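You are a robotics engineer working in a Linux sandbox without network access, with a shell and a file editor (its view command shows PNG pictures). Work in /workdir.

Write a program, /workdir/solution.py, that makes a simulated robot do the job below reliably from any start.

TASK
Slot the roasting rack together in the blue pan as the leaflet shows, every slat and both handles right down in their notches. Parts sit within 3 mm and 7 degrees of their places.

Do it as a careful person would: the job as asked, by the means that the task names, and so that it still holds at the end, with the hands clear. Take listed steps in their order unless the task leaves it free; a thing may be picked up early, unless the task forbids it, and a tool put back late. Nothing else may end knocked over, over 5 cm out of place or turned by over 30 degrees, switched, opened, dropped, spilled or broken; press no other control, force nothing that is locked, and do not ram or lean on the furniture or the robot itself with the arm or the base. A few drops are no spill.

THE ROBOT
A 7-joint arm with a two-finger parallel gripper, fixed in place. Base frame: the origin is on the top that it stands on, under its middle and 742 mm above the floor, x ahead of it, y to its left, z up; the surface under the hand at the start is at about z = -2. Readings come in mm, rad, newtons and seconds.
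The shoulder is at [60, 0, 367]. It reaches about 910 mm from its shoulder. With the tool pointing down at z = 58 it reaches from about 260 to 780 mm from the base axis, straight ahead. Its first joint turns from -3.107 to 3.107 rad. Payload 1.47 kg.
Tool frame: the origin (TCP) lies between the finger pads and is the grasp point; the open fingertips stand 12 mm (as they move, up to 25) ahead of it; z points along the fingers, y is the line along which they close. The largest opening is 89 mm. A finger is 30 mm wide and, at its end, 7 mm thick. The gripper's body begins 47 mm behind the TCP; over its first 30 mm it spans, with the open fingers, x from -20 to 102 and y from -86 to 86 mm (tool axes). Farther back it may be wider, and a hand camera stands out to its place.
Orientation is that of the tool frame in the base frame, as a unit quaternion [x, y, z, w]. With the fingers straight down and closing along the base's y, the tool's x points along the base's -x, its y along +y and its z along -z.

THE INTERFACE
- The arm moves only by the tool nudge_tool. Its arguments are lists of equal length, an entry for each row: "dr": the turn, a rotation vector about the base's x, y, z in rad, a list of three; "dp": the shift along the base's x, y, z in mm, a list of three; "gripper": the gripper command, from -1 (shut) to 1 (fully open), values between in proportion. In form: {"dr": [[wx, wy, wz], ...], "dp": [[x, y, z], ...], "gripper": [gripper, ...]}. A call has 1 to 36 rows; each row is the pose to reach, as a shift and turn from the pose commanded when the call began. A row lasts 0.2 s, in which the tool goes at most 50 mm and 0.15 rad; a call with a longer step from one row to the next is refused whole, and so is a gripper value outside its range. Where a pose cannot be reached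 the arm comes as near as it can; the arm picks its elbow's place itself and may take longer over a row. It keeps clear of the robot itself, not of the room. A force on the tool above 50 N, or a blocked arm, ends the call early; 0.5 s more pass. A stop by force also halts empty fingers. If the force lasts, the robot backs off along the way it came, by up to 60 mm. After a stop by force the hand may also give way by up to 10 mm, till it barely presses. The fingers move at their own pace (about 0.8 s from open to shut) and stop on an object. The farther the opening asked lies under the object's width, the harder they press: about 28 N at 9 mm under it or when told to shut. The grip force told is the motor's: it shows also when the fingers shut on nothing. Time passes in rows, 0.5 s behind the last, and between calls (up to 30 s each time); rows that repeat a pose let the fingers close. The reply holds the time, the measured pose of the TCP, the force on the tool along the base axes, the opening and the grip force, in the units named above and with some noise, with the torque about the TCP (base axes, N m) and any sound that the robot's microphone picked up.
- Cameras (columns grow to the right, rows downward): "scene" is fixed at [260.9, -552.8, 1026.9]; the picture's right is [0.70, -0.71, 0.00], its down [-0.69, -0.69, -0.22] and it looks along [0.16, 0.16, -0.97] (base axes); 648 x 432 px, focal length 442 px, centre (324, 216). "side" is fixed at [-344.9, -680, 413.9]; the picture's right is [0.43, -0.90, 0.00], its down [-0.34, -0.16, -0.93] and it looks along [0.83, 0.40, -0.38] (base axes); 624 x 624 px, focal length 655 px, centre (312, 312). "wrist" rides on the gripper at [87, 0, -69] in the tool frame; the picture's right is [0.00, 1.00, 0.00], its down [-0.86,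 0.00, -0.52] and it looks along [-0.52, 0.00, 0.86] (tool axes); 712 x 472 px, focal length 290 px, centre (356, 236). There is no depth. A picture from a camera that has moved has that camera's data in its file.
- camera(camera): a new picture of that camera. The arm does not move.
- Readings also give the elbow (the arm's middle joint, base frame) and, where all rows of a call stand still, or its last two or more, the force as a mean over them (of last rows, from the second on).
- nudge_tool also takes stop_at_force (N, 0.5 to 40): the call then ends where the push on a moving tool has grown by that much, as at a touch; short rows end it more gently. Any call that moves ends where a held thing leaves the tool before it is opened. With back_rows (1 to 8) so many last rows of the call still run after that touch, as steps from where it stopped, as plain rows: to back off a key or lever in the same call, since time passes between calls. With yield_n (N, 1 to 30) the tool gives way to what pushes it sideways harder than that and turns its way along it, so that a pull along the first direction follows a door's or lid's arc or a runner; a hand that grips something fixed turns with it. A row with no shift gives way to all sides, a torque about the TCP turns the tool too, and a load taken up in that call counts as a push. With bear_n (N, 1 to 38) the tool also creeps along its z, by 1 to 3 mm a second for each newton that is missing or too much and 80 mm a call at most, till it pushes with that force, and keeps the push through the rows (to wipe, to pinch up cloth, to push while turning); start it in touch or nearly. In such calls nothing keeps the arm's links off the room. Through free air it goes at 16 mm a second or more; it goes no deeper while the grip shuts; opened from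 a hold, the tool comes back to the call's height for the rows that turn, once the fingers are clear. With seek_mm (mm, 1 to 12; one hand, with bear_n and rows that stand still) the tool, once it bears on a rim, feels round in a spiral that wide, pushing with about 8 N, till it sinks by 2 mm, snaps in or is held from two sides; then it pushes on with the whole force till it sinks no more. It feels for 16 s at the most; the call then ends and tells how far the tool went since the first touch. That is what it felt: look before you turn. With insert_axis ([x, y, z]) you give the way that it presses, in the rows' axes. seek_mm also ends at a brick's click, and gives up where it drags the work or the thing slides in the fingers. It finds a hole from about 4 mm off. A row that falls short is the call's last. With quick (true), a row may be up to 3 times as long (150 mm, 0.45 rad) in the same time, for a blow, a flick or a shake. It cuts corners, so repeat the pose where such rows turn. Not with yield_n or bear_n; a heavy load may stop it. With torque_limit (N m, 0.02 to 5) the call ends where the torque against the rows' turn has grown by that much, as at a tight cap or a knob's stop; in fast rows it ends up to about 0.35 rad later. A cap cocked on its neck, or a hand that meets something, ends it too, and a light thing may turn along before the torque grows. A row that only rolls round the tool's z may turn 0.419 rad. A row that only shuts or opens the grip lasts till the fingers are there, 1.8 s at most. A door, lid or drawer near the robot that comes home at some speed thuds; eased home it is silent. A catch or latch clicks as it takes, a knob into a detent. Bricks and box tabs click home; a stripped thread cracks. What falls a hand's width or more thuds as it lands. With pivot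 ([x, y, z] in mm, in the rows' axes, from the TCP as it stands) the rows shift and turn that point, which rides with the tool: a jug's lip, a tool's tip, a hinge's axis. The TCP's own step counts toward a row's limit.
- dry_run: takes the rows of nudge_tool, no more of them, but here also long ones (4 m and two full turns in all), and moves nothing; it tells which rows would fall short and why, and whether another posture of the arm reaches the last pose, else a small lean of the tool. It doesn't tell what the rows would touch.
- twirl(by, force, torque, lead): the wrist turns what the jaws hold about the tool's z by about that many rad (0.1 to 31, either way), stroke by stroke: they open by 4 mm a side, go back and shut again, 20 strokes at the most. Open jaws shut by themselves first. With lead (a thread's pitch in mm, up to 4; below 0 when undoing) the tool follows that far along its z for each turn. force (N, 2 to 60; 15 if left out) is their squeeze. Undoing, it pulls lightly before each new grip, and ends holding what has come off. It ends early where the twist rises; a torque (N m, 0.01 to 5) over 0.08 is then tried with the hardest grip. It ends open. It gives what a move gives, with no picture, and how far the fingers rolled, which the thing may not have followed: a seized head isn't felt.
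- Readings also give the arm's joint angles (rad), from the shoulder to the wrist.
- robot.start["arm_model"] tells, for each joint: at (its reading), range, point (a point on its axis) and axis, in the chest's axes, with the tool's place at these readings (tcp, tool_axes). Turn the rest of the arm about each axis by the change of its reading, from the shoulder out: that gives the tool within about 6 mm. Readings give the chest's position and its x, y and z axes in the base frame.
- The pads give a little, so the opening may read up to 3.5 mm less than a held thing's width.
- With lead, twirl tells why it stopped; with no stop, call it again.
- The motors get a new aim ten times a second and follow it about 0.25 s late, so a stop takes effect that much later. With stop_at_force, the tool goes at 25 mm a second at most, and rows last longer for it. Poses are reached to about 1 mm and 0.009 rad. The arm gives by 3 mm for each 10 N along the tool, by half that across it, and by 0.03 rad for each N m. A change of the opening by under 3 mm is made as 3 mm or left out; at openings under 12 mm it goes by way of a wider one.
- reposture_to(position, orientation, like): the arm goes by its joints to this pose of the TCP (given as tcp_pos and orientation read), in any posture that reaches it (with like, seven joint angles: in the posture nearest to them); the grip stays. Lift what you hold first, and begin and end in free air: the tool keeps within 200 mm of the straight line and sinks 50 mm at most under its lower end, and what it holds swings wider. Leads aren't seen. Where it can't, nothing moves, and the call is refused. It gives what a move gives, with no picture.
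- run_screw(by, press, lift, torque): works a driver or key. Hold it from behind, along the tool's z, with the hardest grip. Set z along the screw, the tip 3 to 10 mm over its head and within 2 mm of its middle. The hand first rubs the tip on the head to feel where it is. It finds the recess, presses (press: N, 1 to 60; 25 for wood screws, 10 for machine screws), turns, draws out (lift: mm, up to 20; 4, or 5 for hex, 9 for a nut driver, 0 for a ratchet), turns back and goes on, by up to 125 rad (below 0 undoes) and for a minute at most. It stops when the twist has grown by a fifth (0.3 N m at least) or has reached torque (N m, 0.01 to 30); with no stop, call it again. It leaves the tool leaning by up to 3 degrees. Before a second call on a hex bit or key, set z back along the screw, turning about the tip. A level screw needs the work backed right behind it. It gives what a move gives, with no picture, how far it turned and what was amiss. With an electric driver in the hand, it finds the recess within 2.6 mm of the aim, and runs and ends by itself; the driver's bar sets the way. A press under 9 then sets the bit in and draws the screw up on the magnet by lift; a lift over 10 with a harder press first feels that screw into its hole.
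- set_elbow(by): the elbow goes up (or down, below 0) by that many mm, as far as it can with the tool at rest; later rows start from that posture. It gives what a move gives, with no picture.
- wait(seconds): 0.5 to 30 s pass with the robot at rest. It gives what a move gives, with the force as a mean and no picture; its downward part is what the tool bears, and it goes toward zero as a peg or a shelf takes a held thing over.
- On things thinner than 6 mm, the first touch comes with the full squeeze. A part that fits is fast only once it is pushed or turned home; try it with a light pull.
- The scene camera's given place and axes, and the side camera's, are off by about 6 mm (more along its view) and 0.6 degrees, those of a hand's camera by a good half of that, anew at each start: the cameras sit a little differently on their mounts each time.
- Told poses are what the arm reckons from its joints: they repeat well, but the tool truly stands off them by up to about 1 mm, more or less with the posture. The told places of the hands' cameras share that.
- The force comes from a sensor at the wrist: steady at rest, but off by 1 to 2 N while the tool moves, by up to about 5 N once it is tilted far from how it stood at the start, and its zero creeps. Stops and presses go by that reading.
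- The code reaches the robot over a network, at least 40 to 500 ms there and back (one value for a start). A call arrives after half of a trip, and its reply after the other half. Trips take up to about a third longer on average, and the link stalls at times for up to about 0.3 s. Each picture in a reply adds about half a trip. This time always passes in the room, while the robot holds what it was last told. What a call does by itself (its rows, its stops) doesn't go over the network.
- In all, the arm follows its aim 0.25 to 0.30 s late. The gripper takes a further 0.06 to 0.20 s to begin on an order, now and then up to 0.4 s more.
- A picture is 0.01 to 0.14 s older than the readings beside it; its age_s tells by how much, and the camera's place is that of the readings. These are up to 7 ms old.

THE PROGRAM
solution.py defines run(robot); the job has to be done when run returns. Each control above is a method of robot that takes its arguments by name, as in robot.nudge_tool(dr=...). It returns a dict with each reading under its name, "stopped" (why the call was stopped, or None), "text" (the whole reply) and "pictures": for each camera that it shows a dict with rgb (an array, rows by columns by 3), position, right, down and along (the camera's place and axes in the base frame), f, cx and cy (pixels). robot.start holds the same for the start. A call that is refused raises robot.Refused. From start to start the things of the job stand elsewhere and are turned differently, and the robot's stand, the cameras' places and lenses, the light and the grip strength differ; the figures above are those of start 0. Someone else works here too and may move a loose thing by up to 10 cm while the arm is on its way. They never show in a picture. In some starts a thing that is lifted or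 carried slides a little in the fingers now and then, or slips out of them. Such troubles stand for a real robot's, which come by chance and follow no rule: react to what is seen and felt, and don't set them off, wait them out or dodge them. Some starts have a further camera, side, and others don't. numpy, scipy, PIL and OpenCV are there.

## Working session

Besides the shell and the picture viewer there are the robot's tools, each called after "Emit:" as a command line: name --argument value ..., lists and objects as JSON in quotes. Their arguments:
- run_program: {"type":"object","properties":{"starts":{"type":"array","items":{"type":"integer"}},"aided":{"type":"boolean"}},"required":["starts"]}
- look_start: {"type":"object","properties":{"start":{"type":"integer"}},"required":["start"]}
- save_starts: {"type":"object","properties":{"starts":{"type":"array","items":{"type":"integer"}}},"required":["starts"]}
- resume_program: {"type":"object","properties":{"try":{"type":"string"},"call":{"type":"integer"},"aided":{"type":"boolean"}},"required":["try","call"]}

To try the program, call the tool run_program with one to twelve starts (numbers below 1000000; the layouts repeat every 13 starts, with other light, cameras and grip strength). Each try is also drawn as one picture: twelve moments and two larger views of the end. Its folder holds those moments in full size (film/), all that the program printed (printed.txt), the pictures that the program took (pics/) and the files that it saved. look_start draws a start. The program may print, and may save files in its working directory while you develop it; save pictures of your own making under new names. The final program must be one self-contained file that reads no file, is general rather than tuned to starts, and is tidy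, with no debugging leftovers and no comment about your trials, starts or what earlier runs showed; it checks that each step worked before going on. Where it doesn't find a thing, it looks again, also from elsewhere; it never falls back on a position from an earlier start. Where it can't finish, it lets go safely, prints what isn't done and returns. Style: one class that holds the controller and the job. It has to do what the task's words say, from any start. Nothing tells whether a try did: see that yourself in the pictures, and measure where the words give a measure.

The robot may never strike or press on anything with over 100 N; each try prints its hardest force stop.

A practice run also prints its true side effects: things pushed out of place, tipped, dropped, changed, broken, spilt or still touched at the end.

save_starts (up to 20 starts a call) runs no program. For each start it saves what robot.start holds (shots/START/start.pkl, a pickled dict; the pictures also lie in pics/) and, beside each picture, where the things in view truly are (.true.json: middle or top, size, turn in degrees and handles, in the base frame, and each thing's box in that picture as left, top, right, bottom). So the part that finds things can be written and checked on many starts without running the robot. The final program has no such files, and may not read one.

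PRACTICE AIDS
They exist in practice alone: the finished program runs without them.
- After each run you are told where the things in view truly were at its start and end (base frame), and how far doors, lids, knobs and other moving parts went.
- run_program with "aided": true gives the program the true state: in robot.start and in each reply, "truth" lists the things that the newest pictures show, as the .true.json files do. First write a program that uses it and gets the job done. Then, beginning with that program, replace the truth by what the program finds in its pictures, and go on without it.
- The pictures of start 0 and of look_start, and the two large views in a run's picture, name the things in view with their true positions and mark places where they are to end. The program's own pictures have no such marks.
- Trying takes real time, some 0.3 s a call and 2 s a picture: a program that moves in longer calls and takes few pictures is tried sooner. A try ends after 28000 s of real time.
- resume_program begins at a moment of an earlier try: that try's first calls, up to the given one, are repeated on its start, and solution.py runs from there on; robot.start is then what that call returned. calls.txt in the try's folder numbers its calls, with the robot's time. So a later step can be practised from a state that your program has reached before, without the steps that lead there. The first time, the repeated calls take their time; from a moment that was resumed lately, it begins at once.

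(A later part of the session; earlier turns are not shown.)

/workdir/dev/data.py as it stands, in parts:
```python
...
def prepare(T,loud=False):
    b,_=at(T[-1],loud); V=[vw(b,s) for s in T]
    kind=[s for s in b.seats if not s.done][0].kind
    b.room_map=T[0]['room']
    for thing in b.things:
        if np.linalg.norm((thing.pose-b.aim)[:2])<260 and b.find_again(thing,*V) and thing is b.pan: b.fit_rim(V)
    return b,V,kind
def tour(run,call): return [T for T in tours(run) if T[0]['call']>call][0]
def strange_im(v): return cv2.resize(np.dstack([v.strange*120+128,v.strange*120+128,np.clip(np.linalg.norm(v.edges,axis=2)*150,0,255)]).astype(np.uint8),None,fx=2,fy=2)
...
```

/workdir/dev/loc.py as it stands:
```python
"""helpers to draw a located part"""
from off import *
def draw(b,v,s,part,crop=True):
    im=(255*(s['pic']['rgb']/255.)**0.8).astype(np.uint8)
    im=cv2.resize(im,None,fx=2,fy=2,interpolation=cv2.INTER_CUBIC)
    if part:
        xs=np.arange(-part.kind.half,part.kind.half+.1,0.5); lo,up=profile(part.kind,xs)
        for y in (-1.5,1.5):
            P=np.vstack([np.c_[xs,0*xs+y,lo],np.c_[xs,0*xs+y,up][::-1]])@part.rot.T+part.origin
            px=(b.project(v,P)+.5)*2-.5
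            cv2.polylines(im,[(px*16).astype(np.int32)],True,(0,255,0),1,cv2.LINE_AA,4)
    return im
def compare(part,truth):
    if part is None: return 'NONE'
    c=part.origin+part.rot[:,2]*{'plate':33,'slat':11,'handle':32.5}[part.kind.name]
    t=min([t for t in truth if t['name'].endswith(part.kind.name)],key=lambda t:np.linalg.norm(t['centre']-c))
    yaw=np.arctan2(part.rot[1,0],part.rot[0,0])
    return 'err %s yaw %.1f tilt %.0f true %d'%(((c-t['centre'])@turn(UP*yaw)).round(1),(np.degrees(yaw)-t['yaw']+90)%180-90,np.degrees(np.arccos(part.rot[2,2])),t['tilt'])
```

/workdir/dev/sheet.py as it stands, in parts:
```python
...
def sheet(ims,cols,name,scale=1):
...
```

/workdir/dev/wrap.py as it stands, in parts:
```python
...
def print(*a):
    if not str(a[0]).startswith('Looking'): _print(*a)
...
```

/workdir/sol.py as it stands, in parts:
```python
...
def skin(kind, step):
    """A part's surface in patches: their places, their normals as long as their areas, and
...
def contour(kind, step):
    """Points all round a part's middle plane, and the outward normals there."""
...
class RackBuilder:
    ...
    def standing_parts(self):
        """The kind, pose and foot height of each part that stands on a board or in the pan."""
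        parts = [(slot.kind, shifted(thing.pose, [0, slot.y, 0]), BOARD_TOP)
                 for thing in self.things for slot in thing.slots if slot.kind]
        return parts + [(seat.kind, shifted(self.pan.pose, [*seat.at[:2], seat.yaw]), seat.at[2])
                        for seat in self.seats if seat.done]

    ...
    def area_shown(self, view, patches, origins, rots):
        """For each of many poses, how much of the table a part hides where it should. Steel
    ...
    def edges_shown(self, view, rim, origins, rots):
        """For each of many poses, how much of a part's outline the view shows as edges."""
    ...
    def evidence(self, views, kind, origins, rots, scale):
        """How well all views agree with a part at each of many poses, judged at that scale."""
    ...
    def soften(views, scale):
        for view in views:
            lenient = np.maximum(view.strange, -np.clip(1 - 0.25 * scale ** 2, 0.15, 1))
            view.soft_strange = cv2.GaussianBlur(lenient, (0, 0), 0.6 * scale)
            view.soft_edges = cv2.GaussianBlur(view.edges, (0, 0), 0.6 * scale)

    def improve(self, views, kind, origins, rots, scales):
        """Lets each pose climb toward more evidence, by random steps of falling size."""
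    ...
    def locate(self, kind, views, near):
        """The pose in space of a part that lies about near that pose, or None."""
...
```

Emit:
run_program --starts '[95,96,97,98,99,100,101,102,103,104,105,106]' --aided true

```text
start 95: the program ran to its end; ended at 1195 s after 478 calls; force stops 0; side effects: none; picture: runs/044_start95/film.png
truly, at the start (base frame, mm): blue roasting pan middle [431.0, -364.0, 11.0], turned 168.0 degrees; notched plate middle [760.0, -383.0, 38.0], turned 92.0 degrees; notched plate middle [810.0, -382.0, 38.0], turned 92.0 degrees; red lifting handle middle [660.0, -386.0, 38.0], turned 92.0 degrees; steel slat middle [20.0, -368.0, 16.0], turned 90.0 degrees; steel slat middle [51.0, -368.0, 16.0], turned 90.0 degrees; steel slat middle [82.0, -368.0, 16.0], turned 90.0 degrees; steel slat middle [113.0, -368.0, 16.0], turned 90.0 degrees; steel slat middle [144.0, -368.0, 16.0], turned 90.0 degrees; steel slat middle [175.0, -367.0, 16.0], turned 90.0 degrees; steel slat middle [206.0, -367.0, 16.0], turned 90.0 degrees; red lifting handle middle [710.0, -384.0, 38.0], turned 92.0 degrees; slat board middle [113.0, -368.0, 3.0], turned 0.0 degrees
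truly, at the end (base frame, mm): blue roasting pan middle [429.0, -372.0, 11.0], turned 168.0 degrees; notched plate middle [715.0, -341.0, 41.0], turned -91.0 degrees; notched plate middle [336.0, -353.0, 30.0], turned 78.0 degrees; red lifting handle middle [670.0, -335.0, 38.0], turned 89.0 degrees; steel slat middle [20.0, -372.0, 16.0], turned 90.0 degrees; steel slat middle [51.0, -372.0, 16.0], turned 90.0 degrees; steel slat middle [82.0, -372.0, 16.0], turned 90.0 degrees; steel slat middle [114.0, -371.0, 16.0], turned 90.0 degrees; steel slat middle [144.0, -372.0, 16.0], turned 90.0 degrees; steel slat middle [175.0, -373.0, 16.0], turned 90.0 degrees; steel slat middle [206.0, -373.0, 16.0], turned 90.0 degrees; red lifting handle middle [722.0, -334.0, 38.0], turned 89.0 degrees; slat board middle [114.0, -372.0, 3.0], turned 0.0 degrees
Not done: a fallen plate is not to be found. Still to go in: plate, slat, slat, slat, slat, slat, slat, slat, handle, handle.
Not done: the plate board is not back in its place.
calls 478 clock 1194.8 cpu 312 | DROP plate ; slipped plate; neighbour 2.11; slipped plate; short [674.50 -338.20 147.30] [676.75 -340.37 158.70] [-0.64 1.08 0.28 0.93 -0.26 1.16 -2.10]; slipped plate; tug 2.90 [0.30 -0.90 -1.90] [41.19 19.22 0.00]; tug 2.90 [0.10 -0.90 -2.10] [67.71 20.46 0.00]; tug 2.90 [0.80 -1.10 -2.10] [62.71 13.30 0.00]; tug 2.90 [-0.10 -1.10 -2.20] [15.99 3.25 0.00]; tug 2.90 [0.00 -0.40 -2.80] [57.59 5.86 -5.09]; tug 2.90 [0.80 -0.10 -1.90] [35.07 4.27 0.00]; SHORT [673.40 -401.40 83.80] row 7 (row 7: t

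start 96: the program ran to its end; ended at 882 s after 505 calls; force stops 0; side effects: none; picture: runs/044_start96/film.png
truly, at the start (base frame, mm): blue roasting pan middle [486.0, -314.0, 18.0], turned -75.0 degrees; notched plate middle [794.0, -286.0, 45.0], turned 93.0 degrees; notched plate middle [843.0, -283.0, 45.0], turned 93.0 degrees; red lifting handle middle [694.0, -290.0, 44.0], turned 93.0 degrees; steel slat middle [66.0, -286.0, 23.0], turned 92.0 degrees; steel slat middle [97.0, -285.0, 23.0], turned 92.0 degrees; steel slat middle [128.0, -284.0, 23.0], turned 92.0 degrees; steel slat middle [159.0, -282.0, 23.0], turned 92.0 degrees; steel slat middle [190.0, -281.0, 23.0], turned 92.0 degrees; steel slat middle [221.0, -280.0, 23.0], turned 92.0 degrees; steel slat middle [252.0, -278.0, 23.0], turned 92.0 degrees; red lifting handle middle [744.0, -288.0, 44.0], turned 93.0 degrees; rack leaflet middle [510.0, -12.0, 133.0], turned 4.0 degrees
truly, at the end (base frame, mm): blue roasting pan middle [481.0, -316.0, 18.0], turned -75.0 degrees; notched plate middle [458.0, -224.0, 37.0], turned -165.0 degrees; notched plate middle [506.0, -408.0, 37.0], turned -165.0 degrees; red lifting handle middle [389.0, -341.0, 83.0], turned 105.0 degrees; steel slat middle [551.0, -298.0, 55.0], turned 105.0 degrees; steel slat middle [412.0, -335.0, 55.0], turned 105.0 degrees; steel slat middle [528.0, -304.0, 50.0], turned 105.0 degrees; steel slat middle [435.0, -328.0, 50.0], turned 105.0 degrees; steel slat middle [458.0, -322.0, 44.0], turned 105.0 degrees; steel slat middle [505.0, -310.0, 44.0], turned 105.0 degrees; steel slat middle [482.0, -316.0, 39.0], turned 105.0 degrees; red lifting handle middle [575.0, -292.0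, 83.0], turned 105.0 degrees; plate board middle [771.0, -279.0, 12.0], turned 3.0 degrees; rack leaflet middle [510.0, -12.0, 133.0], turned 4.0 degrees
The rack is slotted together.
calls 505 clock 882.2 cpu 47 | DROP slat ; slipped slat; slipped slat; aside; DROP slat ; slipped slat; neighbour 24.15

start 97: the program ran to its end; ended at 1290 s after 675 calls; force stops 0; side effects: none; picture: runs/044_start97/film.png
truly, at the start (base frame, mm): blue roasting pan middle [439.0, 320.0, 10.0], turned 91.0 degrees; notched plate middle [504.0, 675.0, 37.0], turned 173.0 degrees; notched plate middle [510.0, 725.0, 37.0], turned 173.0 degrees; red lifting handle middle [491.0, 576.0, 36.0], turned 173.0 degrees; steel slat middle [424.0, -64.0, 15.0], turned 176.0 degrees; steel slat middle [426.0, -33.0, 15.0], turned 176.0 degrees; steel slat middle [428.0, -2.0, 15.0], turned 176.0 degrees; steel slat middle [430.0, 29.0, 15.0], turned 176.0 degrees; steel slat middle [433.0, 60.0, 15.0], turned 176.0 degrees; steel slat middle [435.0, 91.0, 15.0], turned 176.0 degrees; steel slat middle [437.0, 122.0, 15.0], turned 176.0 degrees; red lifting handle middle [497.0, 626.0, 36.0], turned 173.0 degrees; slat board middle [430.0, 29.0, 2.0], turned 86.0 degrees
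truly, at the end (base frame, mm): blue roasting pan middle [438.0, 316.0, 10.0], turned 91.0 degrees; notched plate middle [437.0, 411.0, 29.0], turned -179.0 degrees; notched plate middle [439.0, 222.0, 29.0], turned -179.0 degrees; red lifting handle middle [342.0, 316.0, 74.0], turned -89.0 degrees; steel slat middle [510.0, 317.0, 47.0], turned -89.0 degrees; steel slat middle [366.0, 316.0, 47.0], turned -89.0 degrees; steel slat middle [486.0, 317.0, 42.0], turned -89.0 degrees; steel slat middle [390.0, 316.0, 42.0], turned -89.0 degrees; steel slat middle [462.0, 317.0, 36.0], turned -89.0 degrees; steel slat middle [414.0, 316.0, 36.0], turned -89.0 degrees; steel slat middle [438.0, 317.0, 31.0], turned -89.0 degrees; red lifting handle middle [534.0, 317.0, 74.0], turned -89.0 degrees; plate board middle [498.0, 657.0, 4.0], turned 83.0 degrees; rack leaflet middle [137.0, 403.0, 124.0], turned 94.0 degrees; slat board middle [431.0, 25.0, 2.0], turned 87.0 degrees
The rack is slotted together.
calls 675 clock 1290.2 cpu 155 | slipped plate; DROP plate ; slipped plate; room; room; room; missed; missed; DROP slat far; slipped slat; slipped slat; DROP slat ; slipped slat

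start 98: the program ran to its end; ended at 698 s after 361 calls; force stops 0; side effects: none; picture: runs/044_start98/film.png
truly, at the start (base frame, mm): blue roasting pan middle [488.0, -10.0, 15.0], turned 140.0 degrees; notched plate middle [267.0, 271.0, 42.0], turned -113.0 degrees; notched plate middle [221.0, 290.0, 42.0], turned -113.0 degrees; red lifting handle middle [359.0, 231.0, 41.0], turned -113.0 degrees; steel slat middle [797.0, -228.0, 20.0], turned -132.0 degrees; steel slat middle [774.0, -207.0, 20.0], turned -132.0 degrees; steel slat middle [751.0, -187.0, 20.0], turned -132.0 degrees; steel slat middle [728.0, -166.0, 20.0], turned -132.0 degrees; steel slat middle [705.0, -145.0, 20.0], turned -132.0 degrees; steel slat middle [682.0, -125.0, 20.0], turned -132.0 degrees; steel slat middle [659.0, -104.0, 20.0], turned -132.0 degrees; red lifting handle middle [313.0, 251.0, 41.0], turned -113.0 degrees; rack leaflet middle [328.0, -236.0, 129.0], turned 139.0 degrees
truly, at the end (base frame, mm): blue roasting pan middle [487.0, -13.0, 15.0], turned 141.0 degrees; notched plate middle [413.0, 47.0, 34.0], turned -129.0 degrees; notched plate middle [562.0, -72.0, 34.0], turned -129.0 degrees; red lifting handle middle [427.0, -87.0, 79.0], turned 141.0 degrees; steel slat middle [532.0, 44.0, 52.0], turned 141.0 degrees; steel slat middle [442.0, -68.0, 52.0], turned 141.0 degrees; steel slat middle [517.0, 25.0, 47.0], turned 141.0 degrees; steel slat middle [457.0, -50.0, 47.0], turned 141.0 degrees; steel slat middle [503.0, 7.0, 41.0], turned 141.0 degrees; steel slat middle [472.0, -31.0, 41.0], turned 141.0 degrees; steel slat middle [487.0, -12.0, 36.0], turned 141.0 degrees; red lifting handle middle [548.0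, 63.0, 79.0], turned 141.0 degrees; slat board middle [727.0, -170.0, 7.0], turned 139.0 degrees; rack leaflet middle [328.0, -236.0, 129.0], turned 139.0 degrees; plate board middle [290.0, 259.0, 9.0], turned 157.0 degrees
The rack is slotted together.
calls 361 clock 697.5 cpu 12 |

start 99: the program ran to its end; ended at 1834 s after 691 calls; force stops 0; side effects: none; picture: runs/044_start99/film.png
truly, at the start (base frame, mm): blue roasting pan middle [360.0, 451.0, 16.0], turned 85.0 degrees; notched plate middle [472.0, 768.0, 43.0], turned 174.0 degrees; notched plate middle [477.0, 817.0, 43.0], turned 174.0 degrees; red lifting handle middle [462.0, 668.0, 42.0], turned 174.0 degrees; steel slat middle [347.0, 65.0, 21.0], turned 173.0 degrees; steel slat middle [351.0, 95.0, 21.0], turned 173.0 degrees; steel slat middle [354.0, 126.0, 21.0], turned 173.0 degrees; steel slat middle [358.0, 157.0, 21.0], turned 173.0 degrees; steel slat middle [362.0, 188.0, 21.0], turned 173.0 degrees; steel slat middle [366.0, 218.0, 21.0], turned 173.0 degrees; steel slat middle [370.0, 249.0, 21.0], turned 173.0 degrees; red lifting handle middle [467.0, 718.0, 42.0], turned 174.0 degrees; slat board middle [358.0, 157.0, 8.0], turned 83.0 degrees
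truly, at the end (base frame, mm): blue roasting pan middle [364.0, 446.0, 16.0], turned 85.0 degrees; notched plate middle [373.0, 540.0, 35.0], turned 175.0 degrees; notched plate middle [355.0, 351.0, 35.0], turned 175.0 degrees; red lifting handle middle [463.0, 664.0, 42.0], turned 174.0 degrees; steel slat middle [348.0, 60.0, 21.0], turned 172.0 degrees; steel slat middle [352.0, 91.0, 21.0], turned 172.0 degrees; steel slat middle [356.0, 121.0, 21.0], turned 172.0 degrees; steel slat middle [359.0, 153.0, 21.0], turned 173.0 degrees; steel slat middle [348.0, 246.0, 19.0], turned 172.0 degrees; steel slat middle [340.0, 447.0, 42.0], turned -96.0 degrees; steel slat middle [364.0, 446.0, 37.0], turned -96.0 degrees; red lifting handle middle [467.0, 710.0, 42.0], turned 174.0 degrees; slat board middle [360.0, 153.0, 8.0], turned 82.0 degrees
Not done: a fallen slat could not be picked up. Still to go in: slat, slat, slat, slat, slat, handle, handle.
calls 691 clock 1833.3 cpu 167 | DROP plate far; slipped plate; slipped plate; DROP slat far; slipped slat; shove [-98.95 -0.00 2.11] 218.60; shove [-43.99 -0.00 0.78] 167.21; aside; aside; aside; SHORT [290.70 109.30 162.50] row 8 (row 8: joint 6, 7 at its end (1 is at the shoulder); short by 6.0 mm and 0.14 rad); short [290.70 109.30 162.50] [329.49 107.19 163.10] [1.65 1.58 -1.73 2.68 -1.71 -1.65 3.06]; aside; SHORT [290.80 109.40 163.20] row 8 (row 8: joint 6, 7 at its end (1 is at the shoulder); short by 6.0 mm and 0.14 ra

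start 100: the program ran to its end; ended at 1788 s after 934 calls; force stops 0; side effects: none; picture: runs/044_start100/film.png
truly, at the start (base frame, mm): blue roasting pan middle [478.0, 35.0, 12.0], turned 136.0 degrees; notched plate middle [247.0, 292.0, 39.0], turned -144.0 degrees; notched plate middle [218.0, 332.0, 39.0], turned -144.0 degrees; red lifting handle middle [306.0, 211.0, 39.0], turned -144.0 degrees; steel slat middle [806.0, -193.0, 17.0], turned -124.0 degrees; steel slat middle [780.0, -175.0, 17.0], turned -124.0 degrees; steel slat middle [755.0, -158.0, 17.0], turned -124.0 degrees; steel slat middle [729.0, -141.0, 17.0], turned -124.0 degrees; steel slat middle [703.0, -123.0, 17.0], turned -124.0 degrees; steel slat middle [678.0, -106.0, 17.0], turned -124.0 degrees; steel slat middle [652.0, -88.0, 17.0], turned -124.0 degrees; red lifting handle middle [276.0, 251.0, 39.0], turned -144.0 degrees; rack leaflet middle [297.0, -197.0, 127.0], turned 136.0 degrees; slat board middle [729.0, -141.0, 4.0], turned 146.0 degrees
truly, at the end (base frame, mm): blue roasting pan middle [474.0, 35.0, 12.0], turned 136.0 degrees; notched plate middle [542.0, -31.0, 31.0], turned -134.0 degrees; notched plate middle [405.0, 101.0, 31.0], turned -134.0 degrees; red lifting handle middle [407.0, -34.0, 77.0], turned 136.0 degrees; steel slat middle [524.0, 87.0, 50.0], turned 136.0 degrees; steel slat middle [424.0, -17.0, 50.0], turned 136.0 degrees; steel slat middle [507.0, 70.0, 44.0], turned 136.0 degrees; steel slat middle [441.0, 0.0, 44.0], turned 136.0 degrees; steel slat middle [490.0, 52.0, 39.0], turned 136.0 degrees; steel slat middle [457.0, 18.0, 39.0], turned 136.0 degrees; steel slat middle [474.0, 35.0,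 33.0], turned 136.0 degrees; red lifting handle middle [268.0, 260.0, 16.0], turned -135.0 degrees; plate board middle [257.0, 274.0, 6.0], turned 126.0 degrees; blue napkin middle [12.0, 431.0, 14.0], its own corners [[71.0, 332.0, -5.0], [-49.0, 365.0, -4.0], [4.0, 550.0, -4.0], [15.0, 450.0, 38.0]], 24% lying open
Not done: the arm cannot reach a place that it needs. Still to go in: handle.
calls 934 clock 1787.8 cpu 162 | DROP plate ; slipped plate; neighbour 1.25; tug 2.90 [0.30 0.20 -1.50] [0.00 0.00 0.00]; DROP slat ; slipped slat; DROP slat ; slipped slat; DROP slat far; slipped slat; room; slipped slat; missed; room; DROP handle far; slipped handle; missed; shove [95.67 -2.10 -25.02] 43.72; SHORT [160.10 171.30 108.90] row 19 (row 19: the arm would meet the robot's body; short by 3.0 mm and 0.0 rad); prop; SHORT [451.00 203.10 95.10] row 2 (row 2: joint 1, 7 at its end (1 is at the shoulder); short by 5.0 mm

start 101: the program ran to its end; ended at 1216 s after 624 calls; force stops 0; side effects: none; picture: runs/044_start101/film.png
truly, at the start (base frame, mm): blue roasting pan middle [598.0, 47.0, 15.0], turned 135.0 degrees; notched plate middle [796.0, 293.0, 42.0], turned 143.0 degrees; notched plate middle [826.0, 333.0, 42.0], turned 143.0 degrees; red lifting handle middle [735.0, 213.0, 42.0], turned 143.0 degrees; steel slat middle [287.0, -218.0, 20.0], turned 136.0 degrees; steel slat middle [308.0, -196.0, 20.0], turned 136.0 degrees; steel slat middle [330.0, -173.0, 20.0], turned 136.0 degrees; steel slat middle [351.0, -151.0, 20.0], turned 136.0 degrees; steel slat middle [372.0, -128.0, 20.0], turned 136.0 degrees; steel slat middle [394.0, -106.0, 20.0], turned 136.0 degrees; steel slat middle [415.0, -83.0, 20.0], turned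 136.0 degrees; red lifting handle middle [765.0, 253.0, 42.0], turned 143.0 degrees; rack leaflet middle [357.0, 310.0, 130.0], turned 35.0 degrees; slat board middle [351.0, -151.0, 7.0], turned 46.0 degrees
truly, at the end (base frame, mm): blue roasting pan middle [597.0, 45.0, 15.0], turned 135.0 degrees; notched plate middle [665.0, -22.0, 34.0], turned -135.0 degrees; notched plate middle [531.0, 113.0, 34.0], turned -135.0 degrees; red lifting handle middle [530.0, -23.0, 80.0], turned 135.0 degrees; steel slat middle [648.0, 96.0, 53.0], turned 135.0 degrees; steel slat middle [546.0, -6.0, 53.0], turned 135.0 degrees; steel slat middle [632.0, 78.0, 47.0], turned 135.0 degrees; steel slat middle [564.0, 11.0, 47.0], turned 135.0 degrees; steel slat middle [615.0, 62.0, 42.0], turned 135.0 degrees; steel slat middle [580.0, 28.0, 42.0], turned 135.0 degrees; steel slat middle [598.0, 45.0, 36.0], turned 135.0 degrees; red lifting handle middle [666.0, 112.0, 80.0], turned 135.0 degrees; plate board middle [778.0, 273.0, 9.0], turned 53.0 degrees; rack leaflet middle [350.0, 317.0, 130.0], turned 37.0 degrees
The rack is slotted together.
calls 624 clock 1216.4 cpu 148 | DROP plate far; slipped plate; neighbour 2.12; shove [-79.00 -0.02 -0.09] 105.85; slipped plate; slipped plate; tug 60.90 [-1.00 -0.70 -1.40] [0.00 0.00 0.00]; DROP slat far; slipped slat; shove [94.88 -2.74 -28.12] 141.05; shove [-79.00 0.07 -0.35] 217.93; room

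start 102: the program ran to its end; ended at 942 s after 471 calls; force stops 0; side effects: none; picture: runs/044_start102/film.png
truly, at the start (base frame, mm): blue roasting pan middle [450.0, -365.0, 16.0], turned 5.0 degrees; notched plate middle [751.0, -271.0, 43.0], turned 92.0 degrees; notched plate middle [801.0, -270.0, 43.0], turned 92.0 degrees; red lifting handle middle [651.0, -274.0, 43.0], turned 92.0 degrees; steel slat middle [31.0, -337.0, 21.0], turned 91.0 degrees; steel slat middle [62.0, -336.0, 21.0], turned 91.0 degrees; steel slat middle [93.0, -335.0, 21.0], turned 91.0 degrees; steel slat middle [124.0, -334.0, 21.0], turned 91.0 degrees; steel slat middle [155.0, -334.0, 21.0], turned 91.0 degrees; steel slat middle [186.0, -333.0, 21.0], turned 91.0 degrees; steel slat middle [217.0, -332.0, 21.0], turned 91.0 degrees; red lifting handle middle [701.0, -273.0, 43.0], turned 92.0 degrees; rack leaflet middle [461.0, -24.0, 131.0], turned 10.0 degrees; plate board middle [726.0, -272.0, 10.0], turned 2.0 degrees
truly, at the end (base frame, mm): blue roasting pan middle [447.0, -369.0, 16.0], turned 5.0 degrees; notched plate middle [542.0, -360.0, 35.0], turned 95.0 degrees; notched plate middle [353.0, -378.0, 35.0], turned 95.0 degrees; red lifting handle middle [439.0, -274.0, 81.0], turned -175.0 degrees; steel slat middle [454.0, -441.0, 54.0], turned -175.0 degrees; steel slat middle [441.0, -297.0, 54.0], turned -175.0 degrees; steel slat middle [451.0, -417.0, 48.0], turned -175.0 degrees; steel slat middle [443.0, -322.0, 48.0], turned -175.0 degrees; steel slat middle [450.0, -393.0, 43.0], turned -175.0 degrees; steel slat middle [445.0, -345.0, 43.0], turned -175.0 degrees; steel slat middle [448.0, -369.0, 37.0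], turned -175.0 degrees; red lifting handle middle [456.0, -464.0, 81.0], turned -175.0 degrees; plate board middle [726.0, -271.0, 10.0], turned 2.0 degrees; slat board middle [124.0, -335.0, 8.0], turned 3.0 degrees; rack leaflet middle [461.0, -22.0, 131.0], turned 10.0 degrees
The rack is slotted together.
calls 471 clock 942.2 cpu 39 | DROP slat ; slipped slat; DROP handle far; slipped handle; shove [-79.00 0.00 0.11] 29.43

start 103: the simulator could not run this start; take another

start 104: the program ran to its end; ended at 350 s after 162 calls; force stops 0; side effects: none; picture: runs/044_start104/film.png
truly, at the start (base frame, mm): blue roasting pan middle [456.0, -351.0, 9.0], turned -10.0 degrees; notched plate middle [772.0, -345.0, 36.0], turned 87.0 degrees; notched plate middle [821.0, -348.0, 36.0], turned 87.0 degrees; red lifting handle middle [672.0, -341.0, 35.0], turned 87.0 degrees; steel slat middle [43.0, -311.0, 14.0], turned 93.0 degrees; steel slat middle [74.0, -309.0, 14.0], turned 93.0 degrees; steel slat middle [105.0, -307.0, 14.0], turned 93.0 degrees; steel slat middle [136.0, -306.0, 14.0], turned 93.0 degrees; steel slat middle [167.0, -304.0, 14.0], turned 93.0 degrees; steel slat middle [198.0, -303.0, 14.0], turned 93.0 degrees; steel slat middle [229.0, -301.0, 14.0], turned 93.0 degrees; red lifting handle middle [722.0, -343.0, 35.0], turned 87.0 degrees; slat board middle [136.0, -306.0, 1.0], turned 3.0 degrees
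truly, at the end (base frame, mm): blue roasting pan middle [453.0, -356.0, 9.0], turned -9.0 degrees; notched plate middle [472.0, -349.0, 28.0], turned 90.0 degrees; notched plate middle [819.0, -340.0, 36.0], turned 88.0 degrees; red lifting handle middle [671.0, -334.0, 35.0], turned 88.0 degrees; steel slat middle [41.0, -311.0, 14.0], turned 93.0 degrees; steel slat middle [72.0, -311.0, 14.0], turned 93.0 degrees; steel slat middle [103.0, -309.0, 14.0], turned 93.0 degrees; steel slat middle [134.0, -308.0, 14.0], turned 93.0 degrees; steel slat middle [165.0, -306.0, 14.0], turned 93.0 degrees; steel slat middle [196.0, -304.0, 14.0], turned 93.0 degrees; steel slat middle [228.0, -302.0, 14.0], turned 93.0 degrees; red lifting handle middle [719.0, -336.0, 35.0], turned 88.0 degrees; slat board middle [135.0, -307.0, 1.0], turned 3.0 degrees
Not done: a fallen plate is not to be found. Still to go in: plate, plate, slat, slat, slat, slat, slat, slat, slat, handle, handle.
calls 162 clock 350.0 cpu 78 | DROP plate far; slipped plate

start 105: the program ran to its end; ended at 886 s after 505 calls; force stops 0; side effects: none; picture: runs/044_start105/film.png
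truly, at the start (base frame, mm): blue roasting pan middle [279.0, -357.0, 9.0], turned 95.0 degrees; notched plate middle [345.0, -6.0, 36.0], turned 171.0 degrees; notched plate middle [353.0, 43.0, 36.0], turned 171.0 degrees; red lifting handle middle [329.0, -105.0, 36.0], turned 171.0 degrees; steel slat middle [283.0, -745.0, 14.0], turned 178.0 degrees; steel slat middle [284.0, -714.0, 14.0], turned 178.0 degrees; steel slat middle [285.0, -683.0, 14.0], turned 178.0 degrees; steel slat middle [287.0, -652.0, 14.0], turned 178.0 degrees; steel slat middle [288.0, -621.0, 14.0], turned 178.0 degrees; steel slat middle [289.0, -590.0, 14.0], turned 178.0 degrees; steel slat middle [291.0, -560.0, 14.0], turned 178.0 degrees; red lifting handle middle [337.0, -55.0, 36.0], turned 171.0 degrees; rack leaflet middle [11.0, -369.0, 124.0], turned 86.0 degrees; slat board middle [287.0, -652.0, 1.0], turned 88.0 degrees
truly, at the end (base frame, mm): blue roasting pan middle [283.0, -351.0, 9.0], turned 94.0 degrees; notched plate middle [277.0, -256.0, 28.0], turned -176.0 degrees; notched plate middle [289.0, -446.0, 28.0], turned -176.0 degrees; red lifting handle middle [188.0, -358.0, 74.0], turned 94.0 degrees; steel slat middle [355.0, -346.0, 47.0], turned 93.0 degrees; steel slat middle [212.0, -356.0, 47.0], turned 94.0 degrees; steel slat middle [331.0, -348.0, 41.0], turned 93.0 degrees; steel slat middle [235.0, -355.0, 41.0], turned 94.0 degrees; steel slat middle [307.0, -350.0, 36.0], turned 94.0 degrees; steel slat middle [259.0, -353.0, 36.0], turned 94.0 degrees; steel slat middle [283.0, -351.0, 30.0], turned 93.0 degrees; red lifting handle middle [379.0, -345.0, 74.0], turned 94.0 degrees; slat board middle [289.0, -657.0, 1.0], turned 87.0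 degrees; rack leaflet middle [11.0, -369.0, 124.0], turned 86.0 degrees; plate board middle [340.0, -29.0, 3.0], turned 79.0 degrees
The rack is slotted together.
calls 505 clock 885.5 cpu 49 | DROP plate far; slipped plate; DROP slat ; slipped slat; aside; slipped slat

start 106: the program ran to its end; ended at 1328 s after 684 calls; force stops 0; side effects: none; picture: runs/044_start106/film.png
truly, at the start (base frame, mm): blue roasting pan middle [463.0, -396.0, 9.0], turned -14.0 degrees; notched plate middle [795.0, -407.0, 36.0], turned 89.0 degrees; notched plate middle [845.0, -408.0, 36.0], turned 89.0 degrees; red lifting handle middle [695.0, -405.0, 35.0], turned 89.0 degrees; steel slat middle [57.0, -338.0, 14.0], turned 85.0 degrees; steel slat middle [88.0, -341.0, 14.0], turned 85.0 degrees; steel slat middle [119.0, -344.0, 14.0], turned 85.0 degrees; steel slat middle [150.0, -346.0, 14.0], turned 85.0 degrees; steel slat middle [180.0, -349.0, 14.0], turned 85.0 degrees; steel slat middle [211.0, -352.0, 14.0], turned 85.0 degrees; steel slat middle [242.0, -355.0, 14.0], turned 85.0 degrees; red lifting handle middle [745.0, -406.0, 35.0], turned 89.0 degrees; rack leaflet middle [436.0, -48.0, 123.0], turned 3.0 degrees
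truly, at the end (base frame, mm): blue roasting pan middle [457.0, -402.0, 9.0], turned -14.0 degrees; notched plate middle [365.0, -379.0, 28.0], turned 76.0 degrees; notched plate middle [549.0, -425.0, 28.0], turned 76.0 degrees; red lifting handle middle [480.0, -309.0, 73.0], turned 166.0 degrees; steel slat middle [474.0, -333.0, 46.0], turned 166.0 degrees; steel slat middle [440.0, -472.0, 46.0], turned 166.0 degrees; steel slat middle [469.0, -356.0, 41.0], turned 166.0 degrees; steel slat middle [445.0, -449.0, 41.0], turned 166.0 degrees; steel slat middle [463.0, -379.0, 35.0], turned 166.0 degrees; steel slat middle [451.0, -426.0, 35.0], turned 166.0 degrees; steel slat middle [457.0, -403.0, 30.0], turned 166.0 degrees; red lifting handle middle [434.0, -495.0, 73.0], turned 166.0 degrees; rack leaflet middle [436.0, -48.0, 123.0], turned 3.0 degrees; plate board middle [764.0, -404.0, 3.0], turned -1.0 degrees; slat board middle [143.0, -349.0, 1.0], turned -3.0 degrees
The rack is slotted together.
calls 684 clock 1327.5 cpu 129 | DROP plate far; slipped plate; tug 2.80 [0.20 0.50 -2.50] [69.95 17.16 0.00]; room; DROP plate ; slipped plate; DROP slat far; slipped slat; DROP handle ; slipped handle; neighbour 3.10; prop; slipped handle; prop
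```

```bash
cd /workdir; grep -E "SEARCH|located|outlined|DROP" runs/044_start104/log.txt | cut -c1-170; echo; dev/lg 044_start99 | grep -v -E "elbow|pressed|first gap|trace|grip|TRUE seat|hold|relaxed|slid " | sed -n '/DROP slat/,$p' | head -48; cat dev/pic.py
```

```text
  79  141.0 !! DROP plate far
  81  143.6 --- SEARCH plate
  91  159.6 located [1551.00 1359.00 1221.00 875.00 623.00 505.00] [56.00 126.00 59.00 115.00 58.00 121.00]
  91  159.6 outlined 0.41
 101  190.7 located [1244.00 1147.00 825.00 821.00 743.00 575.00] [48.00 127.00 169.00 9.00 74.00 106.00]
 101  190.7 outlined 0.34
 111  223.8 located [1903.00 1812.00 1795.00 1703.00 1656.00 1469.00] [56.00 125.00 49.00 59.00 126.00 122.00]
 111  223.8 outlined 0.49
 121  258.9 located [1472.00 1398.00 1225.00 1143.00 1082.00 1045.00] [134.00 135.00 174.00 45.00 46.00 7.00]
 121  258.9 outlined 0.28

260 !! DROP slat far
261 TRUE SHIFT [-0.24 -18.4 112.2 116] 26.9
262 !! slipped slat
262 --- SEARCH slat
270 outlined 1.09
270 TRUE part err [0.68 0.13 -0.63] yaw -0.39 tilt 122.1 116 z 16.2
270 !! shove [-98.9 0 2.11] 218.6
275 --- SEARCH slat
285 outlined 1.16
285 TRUE part err [0.54 0.05 0.85] yaw -0.12 tilt 119.1 116 z 17.7
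285 !! shove [-43.9 0 0.78] 167.2
290 --- SEARCH slat
298 outlined 1.14
298 TRUE part err [0.26 0.30 1.24] yaw -0.16 tilt 117.6 116 z 18.1
298 seize [264.8 138.5 37.4] [-25.5 3.30 0] 29.9 75 -91.8 3 103.4
301 down [-0.22 -0.58 0.25] [0.70 -2.70 -0.70]
302 shut 22.1 [0.70 -1.40 0.60]
304 !! aside
304 place [255.1 117.1 34.5] 34.9
305 TRUE SHIFT [-74.3 0.24 31 90] 22.1
306 TRUE SHIFT [-74.8 0.47 24.4 90] 22.1
309 --- SEARCH slat
319 outlined 1.27
319 TRUE part err [-0.31 0.32 1.63] yaw -0.93 tilt 91.3 90 z 22.5
319 seize [255.9 117.9 38.5] [-0.03 -0.18 0] 29.9 -75 91.3 7 75.1
322 down [0.12 -0.43 0.03] [-0.30 -0.50 -0.40]
323 shut 22.1 [-0.30 -0.30 -0.40]
325 !! aside
325 place [255.1 116.1 34.5] 26.4
330 --- SEARCH slat
339 outlined 1.29
339 TRUE part err [-0.08 -0.64 1.47] yaw -0.30 tilt 90.8 90 z 22.3
339 seize [255.5 117.2 38.5] [-0.02 -0.15 0] 30 -75 90.8 7 75.6
342 down [0.19 0.39 0.10] [0 -0.50 0.10]
343 shut 22.1 [-1.80 -1.20 4.50]
345 !! aside
345 place [255.1 117.1 34.5] 25.8
350 --- SEARCH slat
351 !! SHORT [290.7 109.3 162.5] row 8 (row 8: joint 6, 7 at its end (1 is at the shoulder); short by 6 mm and 0.14 rad)
351 !! short [290.7 109.3 162.5] [329.4 107.1 163.1] [1.65 1.58 -1.73 2.68 -1.71 -1.65 3.06]
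351 unwind [1.65 1.58 -1.73 2.68 -1.71 -1.65 3.06]
362 outlined 1.26
362 TRUE part err [-0.13 -0.21 1.71] yaw 0.01 tilt 91.2 90 z 22.6
362 seize [255.5 117.2 38.7] [-0.02 -0.11 0] 30 -75 91.2 7 75.5
365 down [0.46 -0.03 -0.17] [-0.40 -0.40 -0.30]
366 shut 22.1 [-0.40 -0.60 -0.20]
368 !! aside
368 place [255.1 116.1 34.5] 26.3
"""python3 dev/pic.py run call view ... : one view of the tour after that call"""
from data import *
a=sys.argv[1:]; ims=[]
for run,call,i in zip(a[::3],a[1::3],a[2::3]):
    S=[s for s in load(run) if s['call']>int(call) and s['cam']=='wrist']
    ims.append((255*(S[int(i)]['pic']['rgb']/255.)**0.8).astype(np.uint8))
sheet(ims,3,'v/a.png',0.8)
```

```bash
cd /workdir && rm -f v/*; python3 dev/pic.py 044_start104 81 0 044_start104 81 1 044_start104 81 2 044_start104 81 3 044_start99 309 1 044_start99 309 2; cat dev/data.py dev/bench.py
```

```text
"""all recorded search tours"""
from loc import *
import os
KINDS={k.name:k for k in (PLATE,SLAT,HANDLE)}
def tours(run):
    S=load(run); f=f'/workdir/runs/{run}/room.pkl'
    if not os.path.exists(f):
        n=[i for i,s in enumerate(S) if s['tag']=='inspect'][1]
        b,_=at(S[n+1],False); b.surveys=[vw(b,s) for s in S[n-5:n+1]]; b.map_table(); pickle.dump(b.room_map,open(f,'wb'))
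    room=pickle.load(open(f,'rb'))
    S=[dict(s,room=room,run=run) for s in S if s['tag']=='search']
    for i in range(0,len(S)-3,4):
        yield S[i:i+4]
def prepare(T,loud=False):
    b,_=at(T[-1],loud); V=[vw(b,s) for s in T]
    kind=[s for s in b.seats if not s.done][0].kind
    b.room_map=T[0]['room']
    for thing in b.things:
        if np.linalg.norm((thing.pose-b.aim)[:2])<260 and b.find_again(thing,*V) and thing is b.pan: b.fit_rim(V)
    return b,V,kind
def tour(run,call): return [T for T in tours(run) if T[0]['call']>call][0]
def strange_im(v): return cv2.resize(np.dstack([v.strange*120+128,v.strange*120+128,np.clip(np.linalg.norm(v.edges,axis=2)*150,0,255)]).astype(np.uint8),None,fx=2,fy=2)
if __name__=='__main__':
    ims=[]
    for run,call in zip(sys.argv[1::2],sys.argv[2::2]):
        T=tour(run,int(call)); b,V,k=prepare(T,True)
        part=b.locate(k,V,b.last_seen); print(compare(part,T[-1]['truth']))
        ims+=[draw(b,v,s,part)[:760,200:1200] for v,s in zip(V,T)]+[strange_im(v)[:760,200:1200] for v in V]
    sheet(ims,4,'v/a.png',0.42)
"""python3 dev/bench.py run[:maxcall]... : the finder on recorded tours"""
from data import *
from multiprocessing import Pool
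cv2.setNumThreads(1)
def one(T):
    b,V,k=prepare(T); k=KINDS.get(os.environ.get('KIND'),k); t=time.process_time()
    part=b.locate(k,V,b.last_seen)
    return '%s %d %s %s | %s %s %.0fs'%(T[0]['run'][4:],T[-1]['call'],k.name,compare(part,T[-1]['truth']),part and '%.0f %.2f'%part.score,np.round(getattr(part,'notch',0),1),time.process_time()-t)
if __name__=='__main__':
    jobs=[]
    for a in sys.argv[1:]:
        run,_,m=a.partition(':')
        jobs+=[T for T in tours(run) if T[-1]['call']<=int(m or 9999)]
    for r in Pool(2).imap(one,jobs): print(r,flush=True)
```

View /workdir/v/a.png

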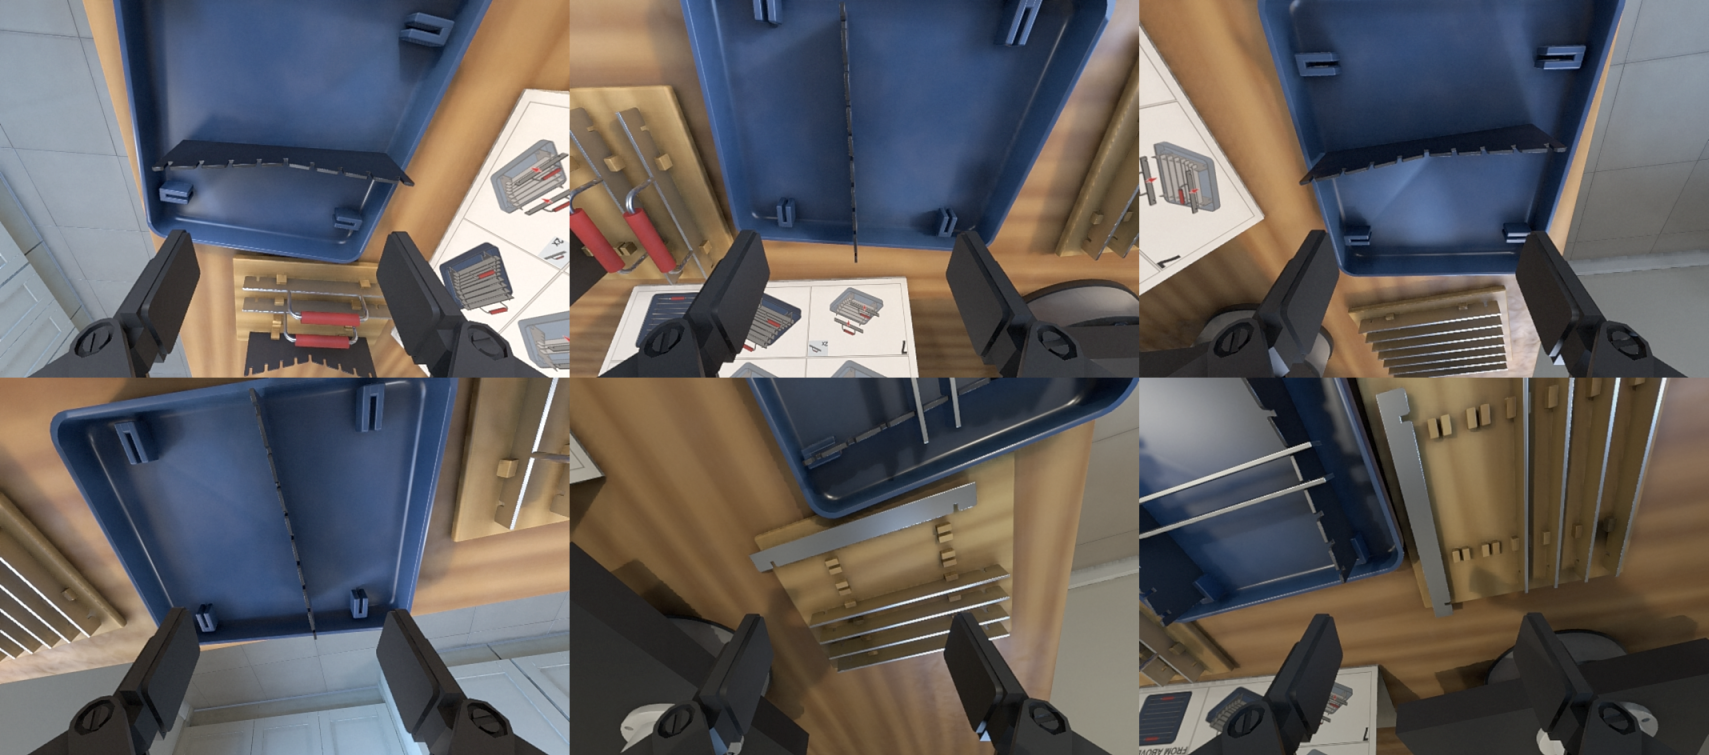

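```bash
cd /workdir && cat dev/loc.py | head -40; cat > dev/ev.py <<'EOF'
"""evidence at the true pose: python3 dev/ev.py run call [roll sign]"""
from data import *
import warnings; warnings.simplefilter('ignore')
ims=[]
for run,call in zip(sys.argv[1::2],sys.argv[2::2]):
    T=tour(run,int(call)); b,V,k=prepare(T)
    b.note=lambda *a:print('  ',*a)
    part=b.locate(k,V,b.last_seen)
    std=[np.array([*p[:2]]) for kk,p,f in b.standing_parts() if kk is k]
    ts=[t for s in T for t in s['truth'] if t['name'].endswith(k.name) and all(np.linalg.norm(t['centre'][:2]-x)>6 for x in std)]
    t=min(ts,key=lambda t:np.linalg.norm(t['centre'][:2]-b.last_seen[:2])); print(run,call,t['centre'],t['yaw'],t['tilt'],'near',b.last_seen)
    rots=np.array([Rotation.from_euler('ZX',[t['yaw'],s*t['tilt']],degrees=True).as_matrix() for s in (1,-1)])
    org=np.array(t['centre'])-rots[:,:,2]*{'plate':33,'slat':11,'handle':32.5}[k.name]
    for sc in (8,4,2.5,1.4):
        b.soften(V,sc); print(sc,b.evidence(V,k,org,rots,sc).round(),[b.area_shown(v,skin(k,4.0),org,rots).max().round() for v in V])
    o,r,s=b.improve(V,k,org,rots,np.geomspace(1.4,.15,7)); print('refined',s.round(),[b.edges_shown(v,contour(k,2.0),o,r)[0].round(2) for v in V])
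    tp=SimpleNamespace(kind=k,origin=o[0],rot=r[0]); print(compare(tp,[t]))
    ims+=[draw(b,v,s_,tp)[:760,200:1200] for v,s_ in zip(V,T)]+[strange_im(v)[:760,200:1200] for v in V]
sheet(ims,4,'v/a.png',0.4)
EOF
rm -f v/*; python3 dev/ev.py 044_start104 81
```

```text
"""helpers to draw a located part"""
from off import *
def draw(b,v,s,part,crop=True):
    im=(255*(s['pic']['rgb']/255.)**0.8).astype(np.uint8)
    im=cv2.resize(im,None,fx=2,fy=2,interpolation=cv2.INTER_CUBIC)
    if part:
        xs=np.arange(-part.kind.half,part.kind.half+.1,0.5); lo,up=profile(part.kind,xs)
        for y in (-1.5,1.5):
            P=np.vstack([np.c_[xs,0*xs+y,lo],np.c_[xs,0*xs+y,up][::-1]])@part.rot.T+part.origin
            px=(b.project(v,P)+.5)*2-.5
            cv2.polylines(im,[(px*16).astype(np.int32)],True,(0,255,0),1,cv2.LINE_AA,4)
    return im
def compare(part,truth):
    if part is None: return 'NONE'
    c=part.origin+part.rot[:,2]*{'plate':33,'slat':11,'handle':32.5}[part.kind.name]
    t=min([t for t in truth if t['name'].endswith(part.kind.name)],key=lambda t:np.linalg.norm(t['centre']-c))
    yaw=np.arctan2(part.rot[1,0],part.rot[0,0])
    return 'err %s yaw %.1f tilt %.0f true %d'%(((c-t['centre'])@turn(UP*yaw)).round(1),(np.degrees(yaw)-t['yaw']+90)%180-90,np.degrees(np.arccos(part.rot[2,2])),t['tilt'])
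   located [1551. 1359. 1221.  875.  623.  505.] [ 56. 126.  59. 115.  58. 121.]
   outlined 0.40814504614056957
044_start104 81 [342.0, -358.0, 28.0] 88.0 0 near [ 337.124 -356.834   -1.6  ]
8 [138. 138.] [np.float64(305.0), np.float64(52.0), np.float64(140.0), np.float64(52.0)]
4 [241. 241.] [np.float64(432.0), np.float64(175.0), np.float64(225.0), np.float64(152.0)]
2.5 [3078. 3078.] [np.float64(501.0), np.float64(245.0), np.float64(267.0), np.float64(207.0)]
1.4 [3552. 3552.] [np.float64(537.0), np.float64(196.0), np.float64(252.0), np.float64(196.0)]
refined [4675. 4675.] [np.float64(1.11), np.float64(0.66), np.float64(0.97), np.float64(0.56)]
err [-0.4  0.2  1.1] yaw 0.5 tilt 0 true 0
```

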